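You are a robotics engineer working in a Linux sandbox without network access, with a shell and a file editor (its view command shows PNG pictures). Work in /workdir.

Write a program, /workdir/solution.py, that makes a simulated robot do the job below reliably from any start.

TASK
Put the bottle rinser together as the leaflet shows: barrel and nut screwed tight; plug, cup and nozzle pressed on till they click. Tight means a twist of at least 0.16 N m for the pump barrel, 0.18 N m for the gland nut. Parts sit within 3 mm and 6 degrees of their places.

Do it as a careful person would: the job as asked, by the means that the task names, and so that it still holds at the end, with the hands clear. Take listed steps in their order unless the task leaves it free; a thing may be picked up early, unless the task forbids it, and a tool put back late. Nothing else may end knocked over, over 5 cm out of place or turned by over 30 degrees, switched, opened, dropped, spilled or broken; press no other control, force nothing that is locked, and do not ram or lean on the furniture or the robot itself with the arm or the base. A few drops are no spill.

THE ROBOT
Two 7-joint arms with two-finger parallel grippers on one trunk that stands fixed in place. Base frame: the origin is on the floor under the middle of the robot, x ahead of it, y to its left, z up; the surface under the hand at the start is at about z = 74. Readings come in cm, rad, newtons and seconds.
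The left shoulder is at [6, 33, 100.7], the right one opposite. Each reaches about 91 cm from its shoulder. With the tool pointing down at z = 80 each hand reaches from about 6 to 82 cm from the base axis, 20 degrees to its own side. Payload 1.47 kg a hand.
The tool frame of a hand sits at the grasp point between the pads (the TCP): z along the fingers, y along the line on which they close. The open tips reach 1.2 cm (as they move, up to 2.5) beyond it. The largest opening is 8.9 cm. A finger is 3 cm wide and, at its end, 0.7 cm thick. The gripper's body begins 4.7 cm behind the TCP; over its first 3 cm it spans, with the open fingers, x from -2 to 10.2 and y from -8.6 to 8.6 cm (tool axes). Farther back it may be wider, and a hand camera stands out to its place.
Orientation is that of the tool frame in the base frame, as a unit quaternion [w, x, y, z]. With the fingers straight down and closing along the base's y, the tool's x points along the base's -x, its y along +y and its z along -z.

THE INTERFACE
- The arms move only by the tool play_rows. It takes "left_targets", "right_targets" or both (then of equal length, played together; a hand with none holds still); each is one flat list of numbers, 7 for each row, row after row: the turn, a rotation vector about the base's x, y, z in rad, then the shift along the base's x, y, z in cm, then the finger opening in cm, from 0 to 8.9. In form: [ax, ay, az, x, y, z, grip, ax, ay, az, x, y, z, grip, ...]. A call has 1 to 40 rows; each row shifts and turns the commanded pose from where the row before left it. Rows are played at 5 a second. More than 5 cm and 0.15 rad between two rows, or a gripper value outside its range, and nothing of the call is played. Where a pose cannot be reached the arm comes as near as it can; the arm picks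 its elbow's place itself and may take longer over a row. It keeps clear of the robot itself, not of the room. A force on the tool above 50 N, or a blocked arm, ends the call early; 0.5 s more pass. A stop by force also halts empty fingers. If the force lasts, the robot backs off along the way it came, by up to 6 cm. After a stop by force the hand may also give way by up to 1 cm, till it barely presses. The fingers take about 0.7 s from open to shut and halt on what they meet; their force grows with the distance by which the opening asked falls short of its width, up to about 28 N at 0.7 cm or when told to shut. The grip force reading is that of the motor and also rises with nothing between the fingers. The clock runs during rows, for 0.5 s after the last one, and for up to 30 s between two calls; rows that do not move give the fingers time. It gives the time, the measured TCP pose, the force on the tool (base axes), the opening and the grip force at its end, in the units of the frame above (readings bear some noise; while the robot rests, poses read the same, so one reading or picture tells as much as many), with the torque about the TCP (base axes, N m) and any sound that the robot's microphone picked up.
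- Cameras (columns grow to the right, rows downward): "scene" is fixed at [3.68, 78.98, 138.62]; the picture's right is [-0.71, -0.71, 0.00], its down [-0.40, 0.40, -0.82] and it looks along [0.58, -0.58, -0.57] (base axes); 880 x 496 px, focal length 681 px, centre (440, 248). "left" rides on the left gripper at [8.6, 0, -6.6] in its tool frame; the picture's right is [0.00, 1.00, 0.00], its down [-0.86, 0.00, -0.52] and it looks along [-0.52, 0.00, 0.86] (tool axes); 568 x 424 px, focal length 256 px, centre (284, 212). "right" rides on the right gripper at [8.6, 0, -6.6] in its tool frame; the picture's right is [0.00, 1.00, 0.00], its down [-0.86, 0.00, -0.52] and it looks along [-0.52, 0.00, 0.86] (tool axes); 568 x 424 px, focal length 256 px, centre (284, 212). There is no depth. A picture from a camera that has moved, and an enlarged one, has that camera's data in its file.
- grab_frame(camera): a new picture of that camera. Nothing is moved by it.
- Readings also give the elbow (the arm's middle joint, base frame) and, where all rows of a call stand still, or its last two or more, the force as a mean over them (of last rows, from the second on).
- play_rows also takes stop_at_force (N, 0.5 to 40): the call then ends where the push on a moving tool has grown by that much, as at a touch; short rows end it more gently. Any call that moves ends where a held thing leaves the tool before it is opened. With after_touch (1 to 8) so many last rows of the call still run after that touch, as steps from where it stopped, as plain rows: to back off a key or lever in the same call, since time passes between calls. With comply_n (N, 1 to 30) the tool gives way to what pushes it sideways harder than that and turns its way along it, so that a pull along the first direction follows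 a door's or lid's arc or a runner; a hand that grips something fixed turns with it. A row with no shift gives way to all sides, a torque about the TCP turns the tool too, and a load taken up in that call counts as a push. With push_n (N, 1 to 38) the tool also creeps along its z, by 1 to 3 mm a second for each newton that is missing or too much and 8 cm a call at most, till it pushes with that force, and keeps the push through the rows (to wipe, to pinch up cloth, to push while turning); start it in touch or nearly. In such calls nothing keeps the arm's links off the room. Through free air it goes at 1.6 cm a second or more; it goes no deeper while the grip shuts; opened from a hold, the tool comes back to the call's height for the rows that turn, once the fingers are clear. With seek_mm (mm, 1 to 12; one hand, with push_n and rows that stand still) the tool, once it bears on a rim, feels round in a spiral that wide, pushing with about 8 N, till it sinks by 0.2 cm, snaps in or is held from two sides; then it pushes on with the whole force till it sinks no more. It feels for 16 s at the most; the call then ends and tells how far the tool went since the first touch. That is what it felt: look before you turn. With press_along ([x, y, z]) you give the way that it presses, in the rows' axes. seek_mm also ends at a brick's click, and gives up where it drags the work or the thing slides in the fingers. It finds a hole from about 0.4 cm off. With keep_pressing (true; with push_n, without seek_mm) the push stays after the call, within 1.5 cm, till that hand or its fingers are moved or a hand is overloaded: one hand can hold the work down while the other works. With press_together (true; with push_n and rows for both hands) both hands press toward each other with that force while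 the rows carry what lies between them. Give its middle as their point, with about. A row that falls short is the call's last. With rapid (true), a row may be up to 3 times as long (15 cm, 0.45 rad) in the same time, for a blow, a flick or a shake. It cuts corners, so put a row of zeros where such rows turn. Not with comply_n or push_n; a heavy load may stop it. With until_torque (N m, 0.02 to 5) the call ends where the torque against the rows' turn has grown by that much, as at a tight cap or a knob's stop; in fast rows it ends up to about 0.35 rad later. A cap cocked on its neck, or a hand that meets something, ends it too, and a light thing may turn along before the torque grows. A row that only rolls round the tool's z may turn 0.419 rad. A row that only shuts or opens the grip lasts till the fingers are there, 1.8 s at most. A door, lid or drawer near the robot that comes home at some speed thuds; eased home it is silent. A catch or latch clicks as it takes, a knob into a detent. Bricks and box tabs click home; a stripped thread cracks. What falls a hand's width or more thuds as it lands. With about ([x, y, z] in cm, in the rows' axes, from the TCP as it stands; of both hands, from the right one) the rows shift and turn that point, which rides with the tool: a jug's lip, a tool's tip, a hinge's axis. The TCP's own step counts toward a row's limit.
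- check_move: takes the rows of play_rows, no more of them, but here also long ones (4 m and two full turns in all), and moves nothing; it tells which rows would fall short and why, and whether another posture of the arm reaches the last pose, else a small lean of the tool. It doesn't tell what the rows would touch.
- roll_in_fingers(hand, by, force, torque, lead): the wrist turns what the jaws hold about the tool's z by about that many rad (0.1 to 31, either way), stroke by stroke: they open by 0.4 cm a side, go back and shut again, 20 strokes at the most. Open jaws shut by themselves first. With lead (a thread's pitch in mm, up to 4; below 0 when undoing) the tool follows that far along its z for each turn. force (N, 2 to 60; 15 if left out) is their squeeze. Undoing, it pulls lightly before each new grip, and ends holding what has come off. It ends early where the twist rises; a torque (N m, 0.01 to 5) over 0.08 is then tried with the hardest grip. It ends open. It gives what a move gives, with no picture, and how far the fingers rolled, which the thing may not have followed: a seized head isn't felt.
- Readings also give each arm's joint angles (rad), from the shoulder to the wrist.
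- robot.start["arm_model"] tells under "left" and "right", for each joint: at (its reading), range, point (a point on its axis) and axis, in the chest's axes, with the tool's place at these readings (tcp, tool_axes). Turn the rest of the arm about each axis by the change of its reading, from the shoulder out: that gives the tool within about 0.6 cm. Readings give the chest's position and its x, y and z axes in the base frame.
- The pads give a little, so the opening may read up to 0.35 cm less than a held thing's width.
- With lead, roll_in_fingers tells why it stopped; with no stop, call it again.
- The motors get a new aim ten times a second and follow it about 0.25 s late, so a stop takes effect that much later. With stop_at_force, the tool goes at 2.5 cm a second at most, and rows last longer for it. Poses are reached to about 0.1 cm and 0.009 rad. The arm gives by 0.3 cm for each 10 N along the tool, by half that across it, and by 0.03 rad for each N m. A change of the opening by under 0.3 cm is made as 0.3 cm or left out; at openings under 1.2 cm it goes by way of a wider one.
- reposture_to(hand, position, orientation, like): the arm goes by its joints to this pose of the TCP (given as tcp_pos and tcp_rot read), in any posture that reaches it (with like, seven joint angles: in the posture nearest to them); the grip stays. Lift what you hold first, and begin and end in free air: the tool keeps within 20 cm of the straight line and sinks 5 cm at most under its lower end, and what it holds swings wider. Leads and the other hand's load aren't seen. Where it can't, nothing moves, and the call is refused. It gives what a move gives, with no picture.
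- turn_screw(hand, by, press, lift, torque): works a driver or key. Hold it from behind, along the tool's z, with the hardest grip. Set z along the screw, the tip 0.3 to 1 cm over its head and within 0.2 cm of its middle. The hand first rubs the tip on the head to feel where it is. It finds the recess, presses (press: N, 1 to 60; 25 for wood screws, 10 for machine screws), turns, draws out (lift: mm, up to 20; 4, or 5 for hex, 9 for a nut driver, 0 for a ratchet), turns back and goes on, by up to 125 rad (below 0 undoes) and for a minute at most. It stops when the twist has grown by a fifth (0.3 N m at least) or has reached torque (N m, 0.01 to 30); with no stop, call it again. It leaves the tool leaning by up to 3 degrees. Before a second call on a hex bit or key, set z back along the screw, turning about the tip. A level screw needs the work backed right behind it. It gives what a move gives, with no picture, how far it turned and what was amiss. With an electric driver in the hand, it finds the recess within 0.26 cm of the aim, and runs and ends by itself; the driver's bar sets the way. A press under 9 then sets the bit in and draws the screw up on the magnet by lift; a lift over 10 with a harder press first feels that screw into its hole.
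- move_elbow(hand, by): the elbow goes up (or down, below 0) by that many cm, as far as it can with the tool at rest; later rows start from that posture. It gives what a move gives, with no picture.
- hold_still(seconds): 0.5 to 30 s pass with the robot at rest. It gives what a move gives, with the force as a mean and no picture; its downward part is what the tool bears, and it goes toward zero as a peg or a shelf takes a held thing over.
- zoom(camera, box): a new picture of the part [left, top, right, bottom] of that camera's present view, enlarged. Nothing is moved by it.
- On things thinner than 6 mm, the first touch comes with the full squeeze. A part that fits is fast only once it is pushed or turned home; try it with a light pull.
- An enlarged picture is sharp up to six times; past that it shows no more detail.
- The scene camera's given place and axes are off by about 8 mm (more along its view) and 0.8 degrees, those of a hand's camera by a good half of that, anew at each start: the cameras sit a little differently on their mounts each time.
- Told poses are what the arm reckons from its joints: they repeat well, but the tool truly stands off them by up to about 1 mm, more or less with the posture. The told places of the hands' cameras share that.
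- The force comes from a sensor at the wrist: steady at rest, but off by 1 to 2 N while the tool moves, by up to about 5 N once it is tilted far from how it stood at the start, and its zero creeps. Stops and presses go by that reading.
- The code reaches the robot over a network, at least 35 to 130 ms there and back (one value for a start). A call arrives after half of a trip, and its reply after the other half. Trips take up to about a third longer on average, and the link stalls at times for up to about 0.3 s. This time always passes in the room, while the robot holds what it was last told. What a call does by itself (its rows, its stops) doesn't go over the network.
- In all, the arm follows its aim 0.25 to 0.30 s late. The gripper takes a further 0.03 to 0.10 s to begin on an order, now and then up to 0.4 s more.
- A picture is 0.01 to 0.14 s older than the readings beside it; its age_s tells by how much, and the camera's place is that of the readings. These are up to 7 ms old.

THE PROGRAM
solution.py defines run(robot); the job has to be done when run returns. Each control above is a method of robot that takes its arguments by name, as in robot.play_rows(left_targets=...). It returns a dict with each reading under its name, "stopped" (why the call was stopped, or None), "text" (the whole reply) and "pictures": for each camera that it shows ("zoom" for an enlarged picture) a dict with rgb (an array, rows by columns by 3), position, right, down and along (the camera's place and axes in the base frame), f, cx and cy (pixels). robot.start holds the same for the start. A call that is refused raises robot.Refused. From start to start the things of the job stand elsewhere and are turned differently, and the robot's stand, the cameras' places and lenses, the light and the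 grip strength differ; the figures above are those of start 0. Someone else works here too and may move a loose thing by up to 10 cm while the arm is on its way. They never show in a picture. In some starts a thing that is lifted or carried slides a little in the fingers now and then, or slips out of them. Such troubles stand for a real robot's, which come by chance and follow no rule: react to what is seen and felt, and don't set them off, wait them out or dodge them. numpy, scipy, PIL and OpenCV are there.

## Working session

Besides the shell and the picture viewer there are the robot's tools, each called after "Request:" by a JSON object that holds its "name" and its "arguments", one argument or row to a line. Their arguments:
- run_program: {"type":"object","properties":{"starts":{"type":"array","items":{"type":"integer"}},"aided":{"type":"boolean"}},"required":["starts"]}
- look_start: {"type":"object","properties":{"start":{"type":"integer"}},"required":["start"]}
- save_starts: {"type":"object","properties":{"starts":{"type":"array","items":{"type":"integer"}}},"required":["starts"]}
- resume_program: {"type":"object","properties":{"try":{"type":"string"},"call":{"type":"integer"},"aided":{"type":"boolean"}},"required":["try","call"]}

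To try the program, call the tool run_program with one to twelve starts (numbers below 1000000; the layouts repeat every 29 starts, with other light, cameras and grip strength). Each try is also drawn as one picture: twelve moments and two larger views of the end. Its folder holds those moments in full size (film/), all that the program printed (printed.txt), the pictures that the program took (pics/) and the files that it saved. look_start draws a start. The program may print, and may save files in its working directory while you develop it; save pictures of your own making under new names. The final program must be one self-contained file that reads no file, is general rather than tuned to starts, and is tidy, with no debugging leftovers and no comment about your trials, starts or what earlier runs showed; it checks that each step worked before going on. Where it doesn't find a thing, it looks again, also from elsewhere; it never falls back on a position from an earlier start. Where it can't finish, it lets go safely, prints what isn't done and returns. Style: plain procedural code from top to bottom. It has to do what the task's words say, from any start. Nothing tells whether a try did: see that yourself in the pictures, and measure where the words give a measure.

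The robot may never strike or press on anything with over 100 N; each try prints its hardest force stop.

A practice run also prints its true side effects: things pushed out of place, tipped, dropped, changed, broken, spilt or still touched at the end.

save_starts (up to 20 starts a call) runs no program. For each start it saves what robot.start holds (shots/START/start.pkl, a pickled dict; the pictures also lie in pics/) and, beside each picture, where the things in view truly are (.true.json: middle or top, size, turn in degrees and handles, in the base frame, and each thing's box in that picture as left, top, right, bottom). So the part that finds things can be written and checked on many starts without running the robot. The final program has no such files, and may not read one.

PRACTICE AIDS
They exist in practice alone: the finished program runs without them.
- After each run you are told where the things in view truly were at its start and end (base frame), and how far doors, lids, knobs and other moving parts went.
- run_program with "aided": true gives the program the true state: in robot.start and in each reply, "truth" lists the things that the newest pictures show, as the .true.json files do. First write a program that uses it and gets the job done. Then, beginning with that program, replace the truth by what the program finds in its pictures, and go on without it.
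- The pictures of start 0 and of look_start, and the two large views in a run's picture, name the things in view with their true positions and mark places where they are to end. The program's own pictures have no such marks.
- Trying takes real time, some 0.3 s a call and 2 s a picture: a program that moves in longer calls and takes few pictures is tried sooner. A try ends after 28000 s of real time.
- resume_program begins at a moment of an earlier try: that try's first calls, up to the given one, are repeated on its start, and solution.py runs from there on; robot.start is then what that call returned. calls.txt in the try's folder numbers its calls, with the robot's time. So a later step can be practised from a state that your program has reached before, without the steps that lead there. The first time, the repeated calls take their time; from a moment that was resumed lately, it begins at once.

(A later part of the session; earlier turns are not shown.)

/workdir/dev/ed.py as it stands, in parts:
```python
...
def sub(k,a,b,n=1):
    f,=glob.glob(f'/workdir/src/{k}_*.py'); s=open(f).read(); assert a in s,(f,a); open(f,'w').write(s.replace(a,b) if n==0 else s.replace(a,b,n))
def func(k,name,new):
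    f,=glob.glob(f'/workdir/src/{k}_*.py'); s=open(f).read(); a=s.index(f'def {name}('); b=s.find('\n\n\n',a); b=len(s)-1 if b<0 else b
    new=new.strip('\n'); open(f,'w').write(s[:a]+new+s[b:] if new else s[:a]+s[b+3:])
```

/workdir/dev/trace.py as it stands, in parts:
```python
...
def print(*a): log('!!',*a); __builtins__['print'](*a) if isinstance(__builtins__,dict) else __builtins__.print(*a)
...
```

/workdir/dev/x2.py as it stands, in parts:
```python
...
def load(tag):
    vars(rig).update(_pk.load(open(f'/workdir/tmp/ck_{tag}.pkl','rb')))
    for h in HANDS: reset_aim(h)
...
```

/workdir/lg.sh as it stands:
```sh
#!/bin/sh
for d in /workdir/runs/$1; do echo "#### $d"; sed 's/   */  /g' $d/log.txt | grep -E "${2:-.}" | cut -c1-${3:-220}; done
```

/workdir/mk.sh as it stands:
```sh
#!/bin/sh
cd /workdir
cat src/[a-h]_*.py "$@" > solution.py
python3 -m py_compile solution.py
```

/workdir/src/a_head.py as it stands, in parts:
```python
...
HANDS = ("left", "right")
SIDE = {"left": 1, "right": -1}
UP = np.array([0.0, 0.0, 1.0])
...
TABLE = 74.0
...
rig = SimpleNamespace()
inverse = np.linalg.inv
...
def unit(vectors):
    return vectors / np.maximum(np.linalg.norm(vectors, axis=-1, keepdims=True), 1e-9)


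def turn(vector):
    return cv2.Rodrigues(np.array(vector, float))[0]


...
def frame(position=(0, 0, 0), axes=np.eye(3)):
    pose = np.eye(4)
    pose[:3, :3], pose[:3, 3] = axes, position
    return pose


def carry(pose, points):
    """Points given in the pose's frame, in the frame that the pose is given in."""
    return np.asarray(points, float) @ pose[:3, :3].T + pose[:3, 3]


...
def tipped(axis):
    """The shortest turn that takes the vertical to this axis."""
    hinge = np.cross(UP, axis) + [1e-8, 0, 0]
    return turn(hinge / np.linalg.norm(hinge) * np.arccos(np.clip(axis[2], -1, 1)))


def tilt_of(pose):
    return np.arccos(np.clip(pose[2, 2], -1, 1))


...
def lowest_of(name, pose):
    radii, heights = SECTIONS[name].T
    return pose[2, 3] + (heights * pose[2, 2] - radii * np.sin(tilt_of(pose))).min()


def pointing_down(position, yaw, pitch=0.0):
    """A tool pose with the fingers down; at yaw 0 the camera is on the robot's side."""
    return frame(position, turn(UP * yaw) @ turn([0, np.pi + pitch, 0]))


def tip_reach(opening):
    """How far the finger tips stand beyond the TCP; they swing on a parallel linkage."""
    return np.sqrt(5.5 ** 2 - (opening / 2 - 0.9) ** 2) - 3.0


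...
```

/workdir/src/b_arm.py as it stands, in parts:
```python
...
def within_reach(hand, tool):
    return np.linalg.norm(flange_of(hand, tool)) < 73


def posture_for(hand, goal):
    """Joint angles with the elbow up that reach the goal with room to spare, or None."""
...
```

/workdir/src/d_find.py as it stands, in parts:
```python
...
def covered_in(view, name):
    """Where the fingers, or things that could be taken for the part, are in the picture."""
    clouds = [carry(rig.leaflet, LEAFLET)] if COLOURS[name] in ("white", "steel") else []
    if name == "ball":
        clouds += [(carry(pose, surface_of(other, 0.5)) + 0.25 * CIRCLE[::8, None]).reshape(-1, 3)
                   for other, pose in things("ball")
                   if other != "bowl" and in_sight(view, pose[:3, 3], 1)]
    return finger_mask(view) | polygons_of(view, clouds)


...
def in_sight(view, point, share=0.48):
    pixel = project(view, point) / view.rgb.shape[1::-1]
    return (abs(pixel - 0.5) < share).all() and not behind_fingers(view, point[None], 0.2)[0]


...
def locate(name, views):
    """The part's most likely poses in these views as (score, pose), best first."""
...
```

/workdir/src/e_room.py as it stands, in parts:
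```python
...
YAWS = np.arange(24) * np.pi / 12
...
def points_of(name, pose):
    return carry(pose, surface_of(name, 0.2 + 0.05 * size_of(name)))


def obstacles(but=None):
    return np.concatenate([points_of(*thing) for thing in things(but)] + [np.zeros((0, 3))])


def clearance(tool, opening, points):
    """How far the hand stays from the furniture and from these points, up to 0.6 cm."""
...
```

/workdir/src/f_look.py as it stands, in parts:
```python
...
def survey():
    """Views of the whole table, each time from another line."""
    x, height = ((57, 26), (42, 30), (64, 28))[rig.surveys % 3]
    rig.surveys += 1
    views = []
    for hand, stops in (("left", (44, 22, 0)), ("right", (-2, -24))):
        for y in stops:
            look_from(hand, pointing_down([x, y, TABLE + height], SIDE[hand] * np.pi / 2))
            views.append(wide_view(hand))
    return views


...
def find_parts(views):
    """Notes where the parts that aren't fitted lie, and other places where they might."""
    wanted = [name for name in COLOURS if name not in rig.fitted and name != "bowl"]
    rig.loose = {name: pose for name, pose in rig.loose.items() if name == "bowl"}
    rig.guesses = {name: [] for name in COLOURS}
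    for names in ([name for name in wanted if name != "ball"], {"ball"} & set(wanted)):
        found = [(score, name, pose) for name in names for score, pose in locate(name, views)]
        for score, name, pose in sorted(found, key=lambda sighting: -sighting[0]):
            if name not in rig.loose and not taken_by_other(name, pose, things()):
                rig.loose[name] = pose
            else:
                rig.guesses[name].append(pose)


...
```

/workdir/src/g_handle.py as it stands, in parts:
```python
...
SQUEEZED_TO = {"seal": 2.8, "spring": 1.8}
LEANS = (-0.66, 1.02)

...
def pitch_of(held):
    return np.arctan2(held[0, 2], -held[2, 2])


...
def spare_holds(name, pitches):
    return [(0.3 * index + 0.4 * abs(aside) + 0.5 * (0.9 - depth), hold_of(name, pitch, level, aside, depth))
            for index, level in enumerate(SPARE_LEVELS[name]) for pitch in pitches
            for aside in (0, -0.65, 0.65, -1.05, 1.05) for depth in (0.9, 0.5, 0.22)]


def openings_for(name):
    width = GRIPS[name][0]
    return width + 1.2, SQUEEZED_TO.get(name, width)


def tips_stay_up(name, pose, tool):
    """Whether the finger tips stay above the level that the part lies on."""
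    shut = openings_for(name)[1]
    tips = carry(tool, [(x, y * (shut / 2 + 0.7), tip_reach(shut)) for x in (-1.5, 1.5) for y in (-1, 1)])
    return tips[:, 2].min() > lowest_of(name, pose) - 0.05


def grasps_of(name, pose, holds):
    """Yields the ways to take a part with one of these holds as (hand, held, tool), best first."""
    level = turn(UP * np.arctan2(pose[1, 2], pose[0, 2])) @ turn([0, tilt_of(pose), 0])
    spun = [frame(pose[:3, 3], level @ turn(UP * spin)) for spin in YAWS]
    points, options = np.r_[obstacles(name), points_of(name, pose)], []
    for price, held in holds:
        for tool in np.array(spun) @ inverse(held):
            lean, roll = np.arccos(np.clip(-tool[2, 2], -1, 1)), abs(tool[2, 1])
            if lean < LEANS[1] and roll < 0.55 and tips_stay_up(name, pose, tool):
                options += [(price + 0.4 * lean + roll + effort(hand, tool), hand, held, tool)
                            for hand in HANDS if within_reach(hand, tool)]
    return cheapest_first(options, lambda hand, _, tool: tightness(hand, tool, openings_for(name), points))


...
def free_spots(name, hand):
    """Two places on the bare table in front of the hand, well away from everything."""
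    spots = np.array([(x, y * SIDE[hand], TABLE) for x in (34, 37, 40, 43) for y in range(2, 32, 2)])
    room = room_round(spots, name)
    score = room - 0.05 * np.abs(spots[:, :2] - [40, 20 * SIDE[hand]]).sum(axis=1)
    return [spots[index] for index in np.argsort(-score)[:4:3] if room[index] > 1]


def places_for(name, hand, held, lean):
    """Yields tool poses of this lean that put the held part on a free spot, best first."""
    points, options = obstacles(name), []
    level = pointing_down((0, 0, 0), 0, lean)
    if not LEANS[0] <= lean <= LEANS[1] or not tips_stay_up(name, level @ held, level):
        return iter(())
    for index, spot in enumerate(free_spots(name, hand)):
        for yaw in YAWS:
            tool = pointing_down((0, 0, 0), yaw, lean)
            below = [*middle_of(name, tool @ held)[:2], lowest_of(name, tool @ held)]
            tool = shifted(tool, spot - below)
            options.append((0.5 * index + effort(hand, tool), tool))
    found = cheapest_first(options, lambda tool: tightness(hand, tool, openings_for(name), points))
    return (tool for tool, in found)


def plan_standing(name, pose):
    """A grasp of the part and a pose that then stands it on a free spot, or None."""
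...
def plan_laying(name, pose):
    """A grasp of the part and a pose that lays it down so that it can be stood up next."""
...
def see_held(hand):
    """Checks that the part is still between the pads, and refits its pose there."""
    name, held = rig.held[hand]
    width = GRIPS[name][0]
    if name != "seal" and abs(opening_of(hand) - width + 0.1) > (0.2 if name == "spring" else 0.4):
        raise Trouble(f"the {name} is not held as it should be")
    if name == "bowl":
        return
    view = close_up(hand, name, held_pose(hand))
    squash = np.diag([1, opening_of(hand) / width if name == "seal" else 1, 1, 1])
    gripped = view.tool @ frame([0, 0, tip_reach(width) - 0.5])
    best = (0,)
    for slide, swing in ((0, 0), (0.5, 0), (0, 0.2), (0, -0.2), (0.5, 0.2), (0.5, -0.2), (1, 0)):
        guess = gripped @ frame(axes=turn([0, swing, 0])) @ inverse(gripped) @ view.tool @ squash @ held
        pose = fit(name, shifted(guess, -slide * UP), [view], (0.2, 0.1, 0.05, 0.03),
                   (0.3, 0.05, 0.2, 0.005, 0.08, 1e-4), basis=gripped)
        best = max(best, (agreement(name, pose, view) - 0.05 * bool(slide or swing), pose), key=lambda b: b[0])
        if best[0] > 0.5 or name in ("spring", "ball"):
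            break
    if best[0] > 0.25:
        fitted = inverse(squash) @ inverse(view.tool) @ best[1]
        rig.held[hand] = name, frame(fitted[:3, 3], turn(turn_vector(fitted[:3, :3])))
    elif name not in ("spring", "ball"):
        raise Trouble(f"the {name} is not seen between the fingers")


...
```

```bash
cd /workdir; ./lg.sh '032_start*'
```

```text
#### /workdir/runs/032_start0
[0s #0] == get_ready cpu 0
[2s #1]  reposture_to left {} [27.98 42.03 99.98] 
[5s #2]  reposture_to right {} [27.95 -42.00 99.95] 
[56s #46]  calib right [-0.07 -0.14 -0.05 -0.35 0.25 0.46] agree [0.64 0.64 0.62 0.62]
[56s #46]  bowl [59.55 23.55 74.00] t0.0 err[-0.05 -0.05 0.00] tt0
[87s #60]  calib left [-0.01 0.31 0.15 0.04 -0.29 0.38] agree [0.70 0.76 0.79 0.73]
[87s #60]  bowl [59.57 23.57 74.01] t0.0 err[-0.03 -0.03 0.01] tt0
[87s #60]  parts 17s bowl[60 24] cup[75 -15] grid[66 49] strainer[52 49] seal[49 39] bush[50 7] spring[51 2] nut[65 -19] plunger[73 -3] nozzle[60 -20] plug[49 -12] barrel[67 9] ball[50 -7] missing []
[87s #60] == set_up_bowl bowl cpu 24
[114s #66]  look bowl [59.56 23.57 74.00] t0.0 err[-0.04 -0.03 0.00] tt0 scores [0.88]
[114s #66]  take bowl left pitch -0.00 lean 0 roll 0 clear 0.60 [0.00 0.00 4.10]
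[125s #74]  play_rows left {} [59.56 23.56 80.59] stopped in row 4 (left hand): the held thing left the tool
[125s #74] !! the left hand was stopped: stopped in row 4 (left hand): the held thing left the tool; the commanded pose is now the measured one
[154s #108]  parts 16s bowl[60 24] strainer[51 49] seal[49 39] bush[50 7] nut[65 -19] nozzle[60 -20] cup[75 -15] plug[49 -12] spring[51 2] barrel[67 9] plunger[74 -3]!1.4 grid[66 49] ball[60 48]!55.0 missing []
[182s #115]  look bowl [59.55 23.63 74.00] t0.0 err[0.05 0.03 -0.00] tt0 scores [0.84]
[182s #115]  take bowl left pitch -0.00 lean 0 roll 0 clear 0.60 [0.00 0.00 4.10]
[194s #124]  held bowl gap 2.16 moved [0.00 0.00 0.00] 0.0deg agree []
[200s #128]  held bowl gap 2.16 moved [0.00 0.00 0.00] 0.0deg agree []
[202s #130]  play_rows left {'stop_at_force': 2.5} [35.05 1.02 78.77] stopped in row 2 (left hand): touch; the commanded pose now lies on the row's line, as far along as the tool got
[207s #134]  put down bowl [35.04 1.01 74.68] t0.1 low 74.68
[234s #153]  calib left [-0.00 0.02 0.27 -0.01 0.05 -0.02] agree [0.79 0.79 0.81 0.80 0.77 0.82]
[234s #153]  bowl [35.05 1.02 74.01] t0.0 err[0.05 0.02 0.01] tt0
[263s #172]  calib right [-0.02 -0.02 -0.15 -0.00 -0.05 0.04] agree [0.73 0.77 0.78 0.76 0.73 0.68]
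[263s #172]  bowl [35.03 0.98 73.99] t0.0 err[0.03 -0.02 -0.01] tt0
[272s #178]  drain [5.00 -2.05 0.00] 5.40 [0.81 0.72]
[272s #178] == lay_in strainer cpu 46
[285s #185]  look strainer [51.58 49.18 75.00] t0.0 err[-0.02 -0.02 0.00] tt0 scores [0.86 0.22]
[285s #185]  take strainer left pitch -0.00 lean 0 roll -0 clear 0.60 [0.00 0.00 3.00]
[296s #195]  held strainer gap 5.4 moved [-0.04 -0.01 -0.09] 0.1deg agree [0.79]
[303s #200]  held strainer gap 5.4 moved [0.01 -0.00 -0.01] -0.1deg agree [0.86]
[303s #202]  hover strainer bowl moved [0.03 0.08] 0.63 guide [-0.00 -0.00] 0.55
[315s #211]  play_rows left {'stop_at_force': 3} [35.01 1.02 77.80] stopped in row 5 (left hand): touch; the commanded pose now lies on the row's line, as far along as the tool got
[316s #212]  put on strainer [-0.00 -0.03 0.83] t0.2 F [0.2 0.0 0.5]
[328s #224]  inspect strainer [0.02 -0.04 0.81] t0.1 [0.87 0.87] true [0.0 0.0 0.8]
[328s #224] == press_on plug cpu 48
[332s #225]  posture left [0.7 -1.2 -0.7 2.6 -0.6 1.7 -1.4] planned [-0.4 -0.9 0.0 2.6 0.0 1.4 -2.1] off [-0.00 0.00 0.00 -0.05 0.05 0.04]
[342s #231]  look plug [49.39 -12.47 75.00] t0.0 err[-0.01 0.03 -0.02] tt0 scores [0.63 0.06 0.06]
[342s #231]  take plug right pitch -0.00 lean 0 roll 0 clear 0.60 [0.00 0.00 3.50]
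[354s #241]  held plug gap 1.76 moved [-0.06 0.00 0.05] 1.8deg agree [0.55]
[362s #246]  held plug gap 1.76 moved [-0.02 -0.00 0.02] 0.2deg agree [0.58]
[362s #248]  hover plug bowl moved [-0.01 -0.05] 0.77 guide [-0.01 0.00] 0.77
[378s #261]  play_rows right {'stop_at_force': 3} [40.00 -1.01 79.07] stopped in row 5 (right hand): touch; the commanded pose now lies on the row's line, as far along as the tool got
[379s #262]  put on plug [0.04 0.04 1.44] t0.3 F [0.3 0.5 1.4]
[383s #265]  play_rows right {'push_n': 17} [39.97 -1.02 78.37] heard: snap
[388s #270]  press True -0.66
[400s #282]  inspect plug [-0.02 -0.03 0.94] t1.1 [0.62 0.59] true [5.0 -2.0 0.9]
[400s #282] == lay_in_seal seal cpu 49
[404s #283]  posture right [0.6 -1.2 -0.6 2.6 -0.6 1.6 -1.4] planned [-0.4 -0.9 -0.0 2.6 -0.0 1.4 -2.1] off [0.00 -0.01 0.00 -0.08 -0.05 -0.17]
[412s #289]  look seal [49.47 39.19 75.00] t0.0 err[-0.03 -0.01 0.05] tt0 scores [0.90]
[412s #289]  take seal left pitch -0.00 lean 0 roll 0 clear 0.60 [0.00 0.00 2.46]
[423s #299]  held seal gap 2.84 moved [0.00 -0.01 -0.02] -0.3deg agree [0.78]
[430s #304]  held seal gap 2.84 moved [0.00 -0.00 -0.00] -0.1deg agree [0.78]
[430s #306]  hover seal bowl moved [-0.02 0.06] 0.70 guide [-0.00 0.00] 0.66
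[443s #318]  put on seal [-0.00 0.04 3.36] t0.3 F [0.5 -0.2 0.2]
[454s #329]  inspect seal [0.01 0.03 2.72] t28.9 [0.81 0.82] true [0.1 0.2 2.7]
[474s #344]  inspect seal [-0.07 -0.07 1.42] t0.8 [0.78 0.77] true [-0.1 0.0 1.3]
[474s #344] == screw_on barrel cpu 53
[483s #350]  look barrel [66.80 9.05 75.00] t0.0 err[-0.00 0.05 0.05] tt0 scores [0.88 0.21 0.21]
[483s #350]  take barrel left pitch -0.00 lean 0 roll 0 clear 0.60 [0.00 0.00 5.64]
[496s #360]  held barrel gap 3.36 moved [-0.13 -0.00 -0.01] -0.2deg agree [0.69]
[502s #365]  held barrel gap 3.36 moved [0.01 -0.00 -0.01] 0.0deg agree [0.67]
[502s #367]  hover barrel bowl moved [-0.00 0.04] 0.67 guide [-0.00 0.00] 0.58
[509s #372]  play_rows left {'stop_at_force': 3} [34.89 0.92 82.42] stopped in row 5 (left hand): touch; the commanded pose now lies on the row's line, as far along as the tool got
[510s #373]  put on barrel [0.02 0.02 2.78] t0.1 F [0.8 0.0 -0.2]
[524s #382]  screwed barrel [-0.03 -0.04 2.77] t0.2 0.80 [34.88 0.87]
[550s #394]  screwed barrel [-0.04 -0.06 2.55] t0.3 0.76 [34.74 0.69]
[571s #404]  screwed barrel [-0.04 -0.07 2.39] t0.3 0.77 [34.51 0.50]
[594s #414]  screwed barrel [-0.03 -0.07 2.19] t0.3 0.77 [34.33 0.24]
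[622s #428]  screwed barrel [-0.03 -0.06 2.01] t0.2 0.78 [34.19 0.04]
[632s #433]  play_rows left {'until_torque': 0.08} [34.14 -0.03 81.37] stopped in row 17 (left hand): the torque grew by the amount asked
[638s #438]  screwed barrel [-0.03 -0.06 1.92] t0.2 0.76 [34.19 -0.16]
[674s #472]  tighten 0.35 [0.00 0.15 0.19 0.20 0.23 0.24 0.15 0.05 0.08 0.28 0.25 0.35 -0.01]
[674s #474]  screwed barrel [-0.07 -0.03 1.89] t0.2 0.72 [34.18 -0.17]
[674s #474] == drop_in ball cpu 55
[693s #487]  look ball None scores [0.09 0.06 0.04]
[703s #499] !! the left hand can't reach a pose
[720s #513]  look ball None scores [0.11 0.09 0.07]
[743s #544]  parts 6s grid[66 49] cup[75 -15] bush[50 7] nozzle[60 -20] nut[65 -18] plunger[73 -3] spring[51 2] ball[50 -6] missing []
[758s #550]  look ball [50.25 -6.55 75.00] t0.0 err[-0.05 -0.05 0.00] tt0 scores [0.70 0.05 0.04]
[758s #550]  take ball right pitch -0.00 lean 0 roll 0 clear 0.60 [0.00 0.00 2.75]
[769s #560]  held ball gap 1.4 moved [0.01 -0.00 0.06] -0.0deg agree [0.95]
[773s #564]  held ball gap 1.4 moved [-0.00 -0.00 0.01] -0.0deg agree [0.96]
[773s #566]  hover ball bowl moved [-0.04 -0.06] 0.64 guide [-0.02 -0.03] 0.81
[782s #573]  play_rows right {'stop_at_force': 3} [34.21 -0.23 85.92] stopped in row 2 (right hand): touch; the commanded pose now lies on the row's line, as far along as the tool got
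[783s #574]  put on ball [-0.01 -0.02 9.15] t0.2 F [0.9 0.5 0.5]
[789s #580]  bore ball True
[789s #580] == drop_in spring cpu 63
[797s #586]  look spring [50.80 1.58 75.00] t0.0 err[0.00 -0.02 0.05] tt0 scores [0.84 0.14 0.12]
[797s #586]  take spring right pitch -0.00 lean 0 roll 0 clear 0.60 [0.00 0.00 5.50]
[810s #595]  held spring gap 2.12 moved [-0.08 0.01 0.04] 2.1deg agree [0.54]
[814s #599]  held spring gap 2.12 moved [-0.01 -0.01 0.03] 0.7deg agree [0.74]
[814s #601]  hover spring bowl moved [-0.00 -0.00] 0.68 guide [-0.02 -0.02] 0.82
[827s #612]  play_rows right {'stop_at_force': 3} [34.17 -0.26 88.79] stopped in row 4 (right hand): touch; the commanded pose now lies on the row's line, as far along as the tool got
[831s #617]  held spring gap 2.12 moved [-0.06 -0.01 0.00] 1.1deg agree [0.75]
[831s #619]  hover spring bowl moved [-0.01 0.02] 0.67 guide [-0.02 -0.03] 0.81
[846s #632]  play_rows right {'stop_at_force': 3} [34.10 -0.28 88.74] stopped in row 4 (right hand): touch; the commanded pose now lies on the row's line, as far along as the tool got
[850s #637]  held spring gap 2.08 moved [-0.04 0.01 0.06] 0.3deg agree [0.77]
[850s #639]  hover spring bowl moved [0.01 0.00] 0.69 guide [-0.02 -0.03] 0.83
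[871s #659]  align 9 0.042
[873s #660]  play_rows right {'stop_at_force': 3} [34.24 -0.06 88.85] stopped in row 4 (right hand): touch; the commanded pose now lies on the row's line, as far along as the tool got
[877s #665]  held spring gap 2.04 moved [-0.02 0.01 0.01] 1.3deg agree [0.75]
[877s #667]  hover spring bowl moved [0.00 -0.03] 0.70 guide [-0.03 -0.03] 0.82
[888s #675]  put on spring [-0.04 -0.13 6.47] t0.1 F [0.7 0.3 0.2]
[893s #681]  bore spring True
[893s #681] == lay_in plunger cpu 64
[902s #687]  look plunger [72.92 -3.17 75.00] t0.0 err[0.02 -0.07 0.04] tt0 scores [0.79]
[902s #687]  take plunger right pitch 0.25 lean 14 roll 0 clear 0.60 [-1.93 0.00 8.44]
[913s #697]  held plunger gap 0.88 moved [-0.04 0.02 -0.01] 0.2deg agree [0.58]
[917s #699]  play_rows right {} [51.70 -1.71 93.42] stopped in row 8 (right hand): the held thing left the tool
[917s #699] !! the right hand was stopped: stopped in row 8 (right hand): the held thing left the tool; the commanded pose is now the measured one
[947s #734]  parts 5s bush[50 7] nut[65 -19] nozzle[60 -20] cup[75 -15] grid[66 49] plunger[56 8] missing []
[964s #741]  look plunger [55.11 3.01 76.27] t98.1 err[0.01 0.14 -0.00] tt97 scores [0.78]
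[964s #741] !! the fingers can't get at the plunger
[990s #749]  look plunger [55.10 3.03 76.23] t98.5 err[-0.04 0.15 -0.08] tt97 scores [0.78]
[990s #749] !! the fingers can't get at the plunger
[1017s #757]  look plunger [55.10 3.00 76.25] t98.5 err[-0.02 0.12 -0.05] tt97 scores [0.78]
[1017s #757] !! the fingers can't get at the plunger
[1046s #765]  look plunger [55.13 2.99 76.31] t98.6 err[-0.01 0.11 -0.01] tt97 scores [0.78]
[1046s #765] !! the fingers can't get at the plunger
[1075s #773]  look plunger [55.12 2.96 76.33] t98.7 err[-0.01 0.09 0.01] tt97 scores [0.78]
[1075s #773] !! the fingers can't get at the plunger
[1096s #775] == park left cpu 164
[1099s #776] !! Not fitted: plunger, bush, nut, grid, cup, nozzle
[1099s #776] END cpu 164
```

View /workdir/runs/032_start0/film.png

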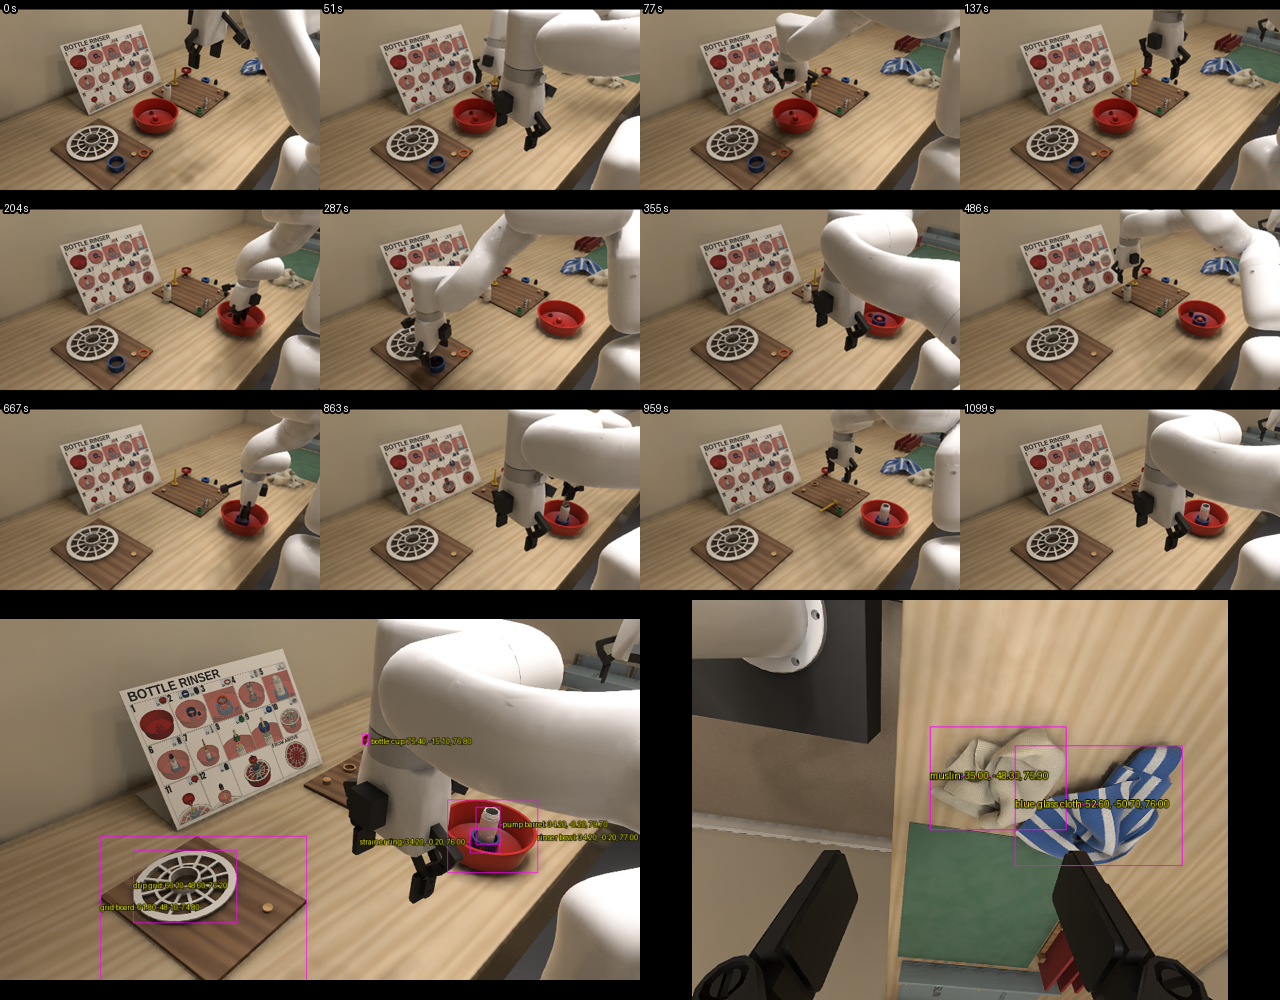

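```bash
cd /workdir && cat dev/sh.py dev/lib.py; python3 dev/sh.py '032_start0' 575 745; ls runs/032_start0; du -sh runs/032_start0; df -h . | tail -1
```

```text
import sys,glob
from PIL import Image
# usage: sh.py run first last [pattern] ; several runs separated by commas
ims=[]
for r in sys.argv[1].split(','):
    for d in sorted(glob.glob(f'/workdir/runs/{r}')):
        for f in sorted(glob.glob(d+'/dbg/*.jpg')):
            n=int(f.split('/')[-1][:4])
            if int(sys.argv[2])<=n<=int(sys.argv[3]) and (len(sys.argv)<5 or any(p in f.split('/')[-1] for p in sys.argv[4].split(','))): ims.append(Image.open(f))
ims=ims[:25]; c=min(5,len(ims)); r=(len(ims)+c-1)//c; S=Image.new('RGB',(378*c,282*r))
for k,i in enumerate(ims): S.paste(i,(378*(k%c),282*(k//c)))
S.save('/workdir/tmp/a.png')
import sys,glob,json,pickle
for f in sorted(x[9:] for x in glob.glob('/workdir/src/*.py'))+['dev/tools.py']: exec(compile(open('/workdir/'+f).read(),f,'exec'))
NAMES={'rinser bowl':'bowl','strainer ring':'strainer','seal ring':'seal','valve ball':'ball','spring':'spring','plunger':'plunger','guide bush':'bush','drip grid':'grid','drain plug':'plug','pump barrel':'barrel','gland nut':'nut','bottle cup':'cup','spray nozzle':'nozzle'}
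STARTS=(0,1,2,3,5,6,7,8,9,10,11,12,13,15)
def dataset(s,calibrated=True):
    d=pickle.load(open(f'/workdir/data/sv/{s}.pkl','rb'))
    D=SimpleNamespace(s=s,wide=[SimpleNamespace(**v) for v in d['views']],close={n:[SimpleNamespace(**v) for v in vs] for n,vs in d['close'].items()},truth={NAMES.get(k,k):t for k,t in d['truth'].items()},mount=d['mount'],start=d['start'],pictures=d['pictures'])
    if calibrated:
        D.mount=pickle.load(open(f'/workdir/data/sv/m{s}.pkl','rb'))
        for v in D.wide+sum(D.close.values(),[]): v.camera=v.tool@D.mount[v.hand]
    D.upright={n:frame([*t['centre'][:2],t['foot_top_z'][0]]) for n,t in D.truth.items() if n in SECTIONS and t['tilt']==0}
    return D
bore_ball_580.pkl
bore_spring_681.pkl
calls.txt
ck_ball.pkl
ck_barrel.pkl
ck_bowl.pkl
ck_plug.pkl
ck_plunger.pkl
ck_seal.pkl
ck_spring.pkl
ck_strainer.pkl
dbg
film
film.png
log.txt
miss487.pkl
miss513.pkl
pics
printed.txt
solution.py
survey2.pkl
survey4.pkl
survey5.pkl
128M	runs/032_start0
/dev/vda        252G  3.5G   78G   5% /
```

View /workdir/tmp/a.png

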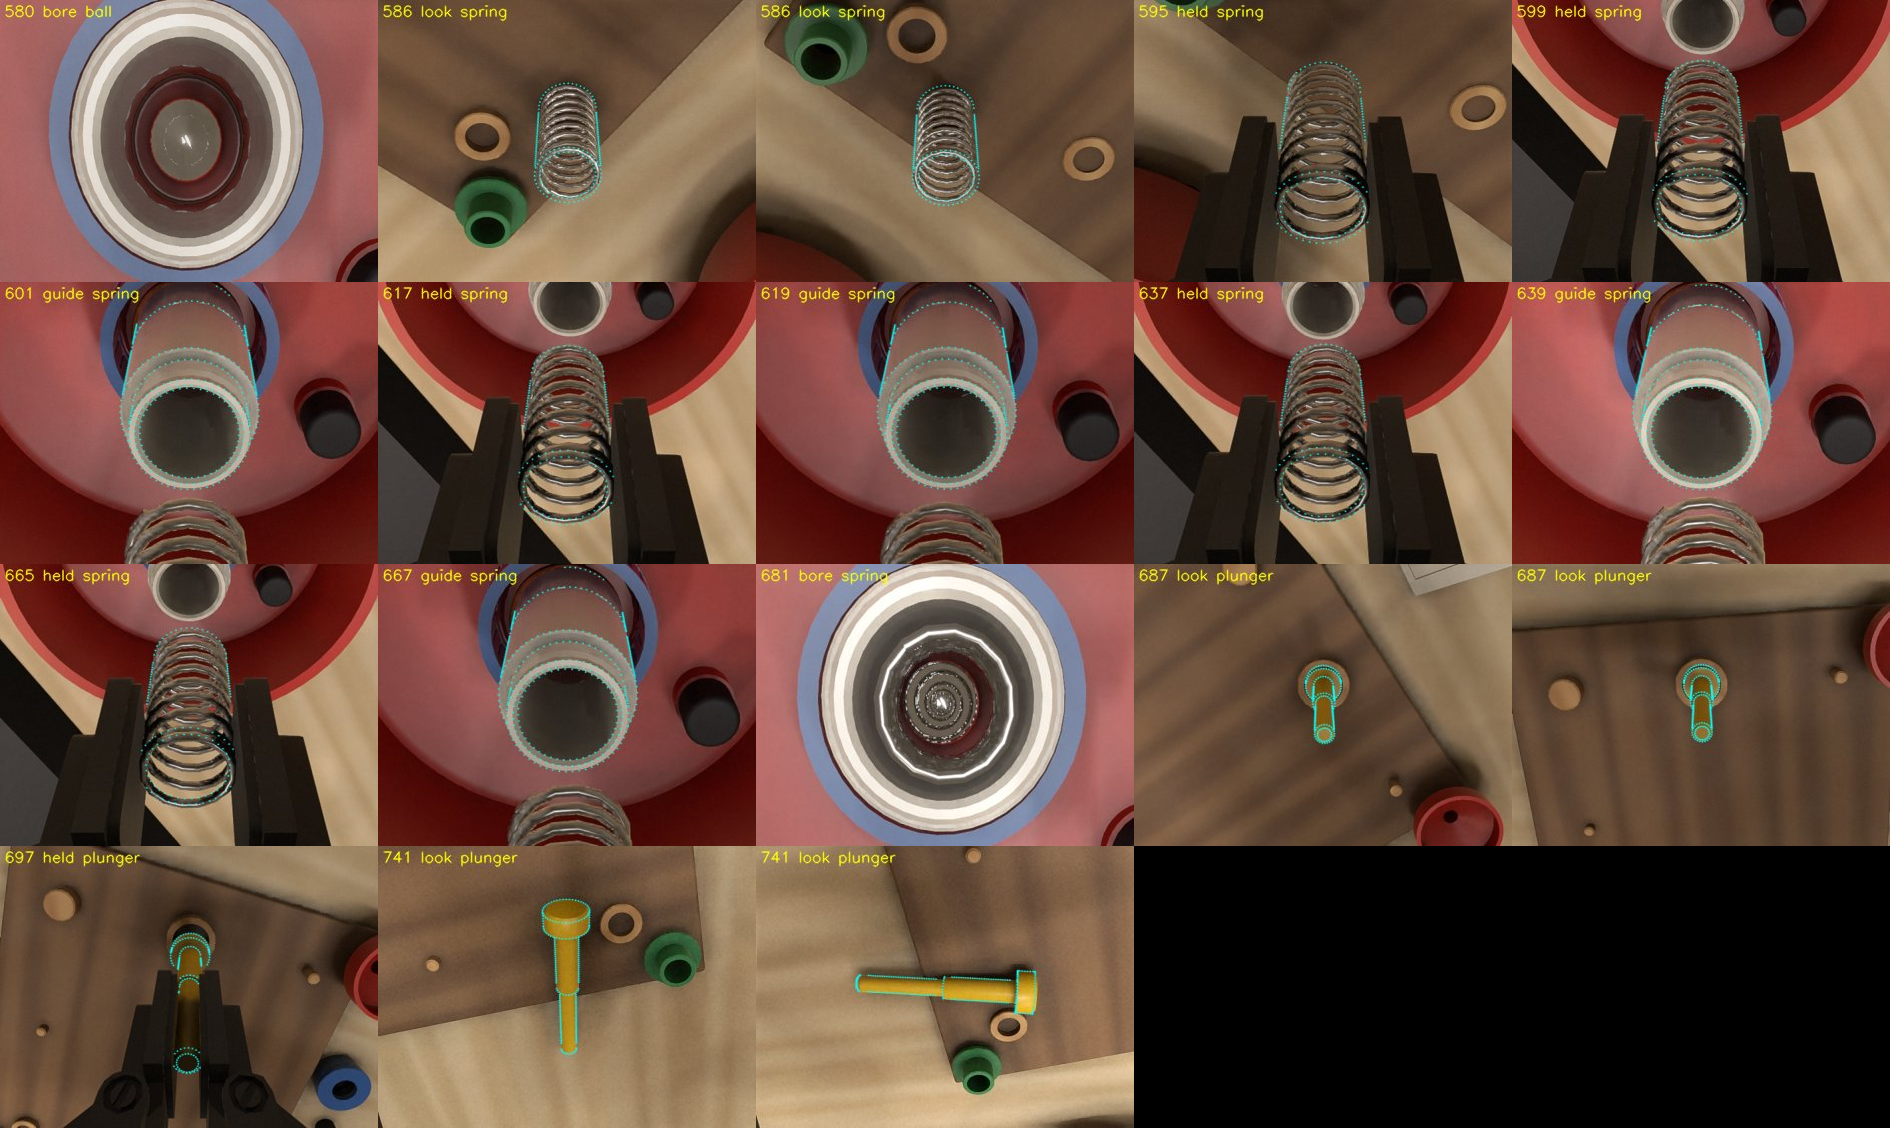

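```bash
cd /workdir && cat dev/ed.py; cat >> dev/lib.py <<'E'
import gzip
def restore(run,step):
    vars(rig).update(pickle.load(gzip.open(f'/workdir/runs/{run}/ck_{step}.pkl')))
def views_in(path): return [SimpleNamespace(**v) for v in pickle.load(open(path,'rb'))]
E
cat > tmp/q1.py <<'E'
exec(open('/workdir/dev/lib.py').read())
import time
restore('032_start0','plunger')
vs=views_in('runs/032_start0/survey5.pkl')
print(locate('plunger',vs)[0])
ax=unit(np.array([0.8*2,4.5*2,0])); ax=ax*np.sin(np.radians(98))+UP*np.cos(np.radians(98))
pose=frame([55.1,3.0,76.25],tipped(ax)); name='plunger'
print(lowest_of(name,pose))
pitches = (0, 0.25, -0.25, 0.45, -0.45, 0.62, -0.62, 0.8, 0.96)
holds = [(price + 0.3 * abs(pitch_of(held)), held) for price, held in spare_holds(name, pitches) if tips_stay_up(name, np.eye(4), inverse(held))]
print(len(holds))
rig.loose[name]=pose
g=list(islice(grasps_of(name,pose,holds),12)); print(len(g))
for hand,held,tool in g: print(hand,pitch_of(held),np.degrees(np.arccos(-tool[2,2])),len(list(islice(places_for(name,hand,held,pitch_of(held)),2))), free_spots(name,hand))
print(plan_laying(name,pose))
for x,h in ((57,26),(42,30),(64,28),(62,27),(61,28)):
    print(x,h,[posture_for(hand,pointing_down([x,y,TABLE+h],SIDE[hand]*np.pi/2)) is not None for hand,stops in (("left", (44, 22, 0)), ("right", (-2, -24))) for y in stops])
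E
python3 tmp/q1.py
```

```text
import glob
def sub(k,a,b,n=1):
    f,=glob.glob(f'/workdir/src/{k}_*.py'); s=open(f).read(); assert a in s,(f,a); open(f,'w').write(s.replace(a,b) if n==0 else s.replace(a,b,n))
def func(k,name,new):
    f,=glob.glob(f'/workdir/src/{k}_*.py'); s=open(f).read(); a=s.index(f'def {name}('); b=s.find('\n\n\n',a); b=len(s)-1 if b<0 else b
    new=new.strip('\n'); open(f,'w').write(s[:a]+new+s[b:] if new else s[:a]+s[b+3:])
(np.float64(0.6237381791399443), array([[ 0.955, -0.236,  0.18 , 55.054],
       [-0.211, -0.112,  0.971,  2.963],
       [-0.209, -0.965, -0.157, 76.309],
       [ 0.   ,  0.   ,  0.   ,  1.   ]]))
74.50388702240458
135
0
None
57 26 [True, True, True, True, True]
42 30 [True, True, True, True, True]
64 28 [True, True, False, True, True]
62 27 [True, True, True, True, True]
61 28 [True, True, True, True, True]
```

```bash
cd /workdir && cat > tmp/q1.py <<'E'
exec(open('/workdir/dev/lib.py').read())
restore('032_start0','plunger')
vs=views_in('runs/032_start0/survey5.pkl')
name='plunger'; pose=locate('plunger',vs)[0][1]
pitches = (0.62,-0.62, 0.8, 0.96)
holds = [(price + 0.3 * abs(pitch_of(held)), held) for price, held in spare_holds(name, pitches) if tips_stay_up(name, np.eye(4), inverse(held))]
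rig.loose[name]=pose
level = turn(UP * np.arctan2(pose[1, 2], pose[0, 2])) @ turn([0, tilt_of(pose), 0])
spun = [frame(pose[:3, 3], level @ turn(UP * spin)) for spin in YAWS]
points = np.r_[obstacles(name), points_of(name, pose)]
for price,held in holds:
    for tool in np.array(spun) @ inverse(held):
        lean, roll = np.arccos(np.clip(-tool[2, 2], -1, 1)), abs(tool[2, 1])
        if lean<1.02 and roll<0.1:
            print(f'{pitch_of(held):.2f}',held[:3,3],f'lean {lean:.2f}',tips_stay_up(name,pose,tool),[within_reach(h,tool) for h in HANDS],[posture_for(h,tool) is not None for h in HANDS],clearance(tool,2.09,np.zeros((0,3))),clearance(tool,2.09,obstacles(name)),clearance(tool,2.09,points_of(name,pose)))
E
python3 tmp/q1.py
```

```text
0.80 [-4.161  0.     5.622] lean 0.93 False [np.True_, np.False_] [True, False] 0.0 0.0 0.0
0.80 [-4.161  0.     6.022] lean 0.93 False [np.True_, np.False_] [True, False] 0.0 0.0 0.0
0.80 [-4.161  0.     6.302] lean 0.93 False [np.True_, np.False_] [True, False] 0.0 0.0 0.0
0.80 [-4.811  0.     5.622] lean 0.93 False [np.True_, np.False_] [True, False] 0.0 0.0 0.0
0.80 [-4.811  0.     6.022] lean 0.93 False [np.True_, np.False_] [True, False] 0.0 0.0 0.0
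0.80 [-4.811  0.     6.302] lean 0.93 False [np.True_, np.False_] [True, False] 0.0 0.0 0.0
0.80 [-3.511  0.     5.622] lean 0.93 False [np.True_, np.False_] [True, False] 0.0 0.0 0.0
0.80 [-3.511  0.     6.022] lean 0.93 True [np.True_, np.False_] [True, False] 0.0 0.0 0.0
0.80 [-3.511  0.     6.302] lean 0.93 True [np.True_, np.False_] [True, False] 0.0 0.0 0.0
0.80 [-5.211  0.     5.622] lean 0.93 False [np.True_, np.False_] [True, False] 0.0 0.0 0.0
0.80 [-5.211  0.     6.022] lean 0.93 False [np.True_, np.False_] [True, False] 0.0 0.0 0.0
0.80 [-5.211  0.     6.302] lean 0.93 False [np.True_, np.False_] [True, False] 0.0 0.0 0.0
0.80 [-3.111  0.     5.622] lean 0.93 True [np.True_, np.False_] [True, False] 0.0 0.0 0.0
0.80 [-3.111  0.     6.022] lean 0.93 True [np.True_, np.False_] [True, False] 0.0 0.0 0.0
0.80 [-3.111  0.     6.302] lean 0.93 True [np.True_, np.False_] [True, False] 0.0 0.0 0.0
0.96 [-4.751  0.     4.908] lean 0.77 False [np.True_, np.False_] [True, False] 0.0 0.0 0.0
0.96 [-4.751  0.     5.308] lean 0.77 False [np.True_, np.False_] [True, False] 0.0 0.0 0.0
0.96 [-4.751  0.     5.588] lean 0.77 False [np.True_, np.False_] [True, False] 0.0 0.0 0.0
0.96 [-5.401  0.     4.908] lean 0.77 False [np.True_, np.False_] [True, False] 0.0 0.0 0.0
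0.96 [-5.401  0.     5.308] lean 0.77 False [np.True_, np.False_] [True, False] 0.0 0.0 0.0
0.96 [-5.401  0.     5.588] lean 0.77 False [np.True_, np.False_] [True, False] 0.0 0.0 0.0
0.96 [-4.101  0.     4.908] lean 0.77 False [np.True_, np.False_] [True, False] 0.0 0.0 0.0
0.96 [-4.101  0.     5.308] lean 0.77 True [np.True_, np.False_] [True, False] 0.0 0.0 0.0
0.96 [-4.101  0.     5.588] lean 0.77 True [np.True_, np.False_] [True, False] 0.0 0.0 0.0
0.96 [-5.801  0.     4.908] lean 0.77 False [np.True_, np.False_] [True, False] 0.0 0.0 0.0
0.96 [-5.801  0.     5.308] lean 0.77 False [np.True_, np.False_] [True, False] 0.0 0.0 0.0
0.96 [-5.801  0.     5.588] lean 0.77 False [np.True_, np.False_] [True, False] 0.0 0.0 0.0
0.96 [-3.701  0.     4.908] lean 0.77 True [np.True_, np.False_] [True, False] 0.0 0.0 0.0
0.96 [-3.701  0.     5.308] lean 0.77 True [np.True_, np.False_] [True, False] 0.0 0.0 0.0
0.96 [-3.701  0.     5.588] lean 0.77 True [np.True_, np.False_] [True, False] 0.0 0.0 0.0
```

```bash
cd /workdir && cat > tmp/e.py <<'E'
exec(open('/workdir/dev/ed.py').read())
sub('g','LEANS = (-0.66, 1.02)','MOST_LEAN = 1.02')
func('g','tips_stay_up','''
def stays_up(name, pose, tool):
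    """Whether the finger tips and the camera stay above the level that the part lies on."""
    shut = openings_for(name)[1]
    corners = [(x, y * (shut / 2 + 0.7), tip_reach(shut)) for x in (-1.5, 1.5) for y in (-1, 1)]
    return carry(tool, corners + [(11.5, 0, -5)])[:, 2].min() > lowest_of(name, pose) - 0.05
''')
sub('g','tips_stay_up','stays_up',0)
sub('g','lean < LEANS[1]','lean < MOST_LEAN')
sub('g','not LEANS[0] <= lean <= LEANS[1]','abs(lean) > MOST_LEAN')
sub('g','(0, 0.25, -0.25, 0.45, -0.45, 0.62, -0.62, 0.8, 0.96)','(0, 0.25, -0.25, 0.45, -0.45, 0.62, -0.62, 0.8, -0.8, 0.96, -0.96)')
sub('f','(64, 28))','(61, 27))')
sub('d','if other != "bowl" and in_sight(view, pose[:3, 3], 1)]','if other != "bowl" and unit(pose[:3, 3] - view.camera[:3, 3]) @ view.camera[:3, 2] > 0.4]')
sub('f','''    rig.loose = {name: pose for name, pose in rig.loose.items() if name == "bowl"}
''','''    before, rig.loose = rig.loose, {name: pose for name, pose in rig.loose.items() if name == "bowl"}
''')
sub('f','''        found = [(score, name, pose) for name in names for score, pose in locate(name, views)]
''','''        found = [(score * (1.4 if np.linalg.norm((pose - before.get(name, 0))[:2, 3]) < 1.5 else 1), name, pose)
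                 for name in names for score, pose in locate(name, views)]
''')
sub('g','''    best = (0,)
    for slide''','''    best, slack = (0,), (0.3, 0.05, 0.2, 0.005, 0.08, 1e-4)
    if name == "spring":
        gripped, slack = view.tool @ held, (1e-4, 1e-4, 0.2, 1e-4, 1e-4, 1e-4)
    for slide''')
sub('g','''(0.2, 0.1, 0.05, 0.03),
                   (0.3, 0.05, 0.2, 0.005, 0.08, 1e-4), basis=gripped)''','''(0.2, 0.1, 0.05, 0.03), slack, gripped)''')
E
python3 tmp/e.py; cat > tmp/q1.py <<'E'
exec(open('/workdir/dev/lib.py').read())
restore('032_start0','plunger')
vs=views_in('runs/032_start0/survey5.pkl')
name='plunger'; pose=locate('plunger',vs)[0][1]
rig.loose[name]=pose
h,held,tool,place=plan_standing(name,pose); print(h,pitch_of(held),tool,place)
E
python3 tmp/q1.py; echo "RESUME=('032_start0','plunger')" > tmp/res.py; ./mk.sh dev/tools.py dev/trace.py tmp/res.py; (python3 tmp/p1.py > tmp/p1.out 2>&1 &)
```

```text
left -0.7999999999999999 [[-0.109 -0.983 -0.146 56.312]
 [-0.589  0.182 -0.787  9.757]
 [ 0.801  0.    -0.599 77.595]
 [ 0.     0.     0.     1.   ]] [[ 0.673 -0.259 -0.693 42.273]
 [-0.18  -0.966  0.186 19.391]
 [-0.717  0.    -0.697 80.622]
 [ 0.     0.     0.     1.   ]]
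```

Request:
{"name": "resume_program", "arguments": {
  "try": "032_start0",
  "call": 681,
  "aided": true
}}

```text
start 0: the program ran to its end; ended at 1746 s after 700 calls; force stops 0; side effects: none; picture: runs/033_start0/film.png
truly, at the start (base frame, cm): rinser bowl middle [59.6, 23.6, 77.0], turned -3.0 degrees; strainer ring middle [51.6, 49.2, 76.2], turned -166.0 degrees; seal ring middle [49.5, 39.2, 75.2], turned 151.0 degrees; valve ball middle [50.3, -6.5, 75.7], turned 16.0 degrees; spring middle [50.8, 1.6, 77.2], turned 90.0 degrees; plunger middle [72.9, -3.1, 79.7], turned 92.0 degrees; guide bush middle [50.4, 6.7, 76.1], turned 131.0 degrees; drip grid middle [66.2, 48.6, 76.2], turned 96.0 degrees; drain plug middle [49.4, -12.5, 76.2], turned 104.0 degrees; pump barrel middle [66.8, 9.0, 78.7], turned -173.0 degrees; gland nut middle [65.2, -18.5, 74.8], turned -101.0 degrees; bottle cup middle [75.4, -15.1, 76.8], turned -84.0 degrees; spray nozzle middle [59.9, -20.1, 75.3], turned -49.0 degrees; pump board middle [62.9, -3.6, 75.2], turned -88.0 degrees; muslin middle [35.0, -48.3, 75.9], its own corners [[25.5, -52.3, 74.1], [29.8, -45.0, 74.1], [40.3, -45.8, 74.1], [34.4, -55.4, 74.2]], 23% lying open
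truly, at the end (base frame, cm): rinser bowl middle [35.2, -0.5, 77.0], turned -73.0 degrees; strainer ring middle [35.3, -0.5, 76.0], turned 44.0 degrees; seal ring middle [35.2, -0.4, 75.6], turned 9.0 degrees; valve ball middle [35.3, -0.5, 77.5], turned 1.0 degrees; spring middle [35.3, -0.4, 79.4], turned 75.0 degrees; plunger middle [35.3, -0.5, 86.4], turned 106.0 degrees; guide bush middle [35.3, -0.5, 83.9], turned 68.0 degrees; drip grid middle [35.3, -0.4, 80.7], turned 109.0 degrees; drain plug middle [34.8, -5.8, 76.1], turned 163.0 degrees; pump barrel middle [35.2, -0.5, 79.7], turned 69.0 degrees; gland nut middle [35.2, -0.5, 83.3], turned -158.0 degrees; bottle cup middle [35.3, -0.5, 88.3], turned -130.0 degrees; spray nozzle middle [35.3, -0.5, 91.4], turned -12.0 degrees; pump board middle [62.9, -3.6, 75.2], turned -88.0 degrees; grid board middle [61.8, 48.1, 74.8], turned -84.0 degrees
the right hand was stopped: stopped in row 8 (right hand): the held thing left the tool; the commanded pose is now the measured one
the cup won't go in
```

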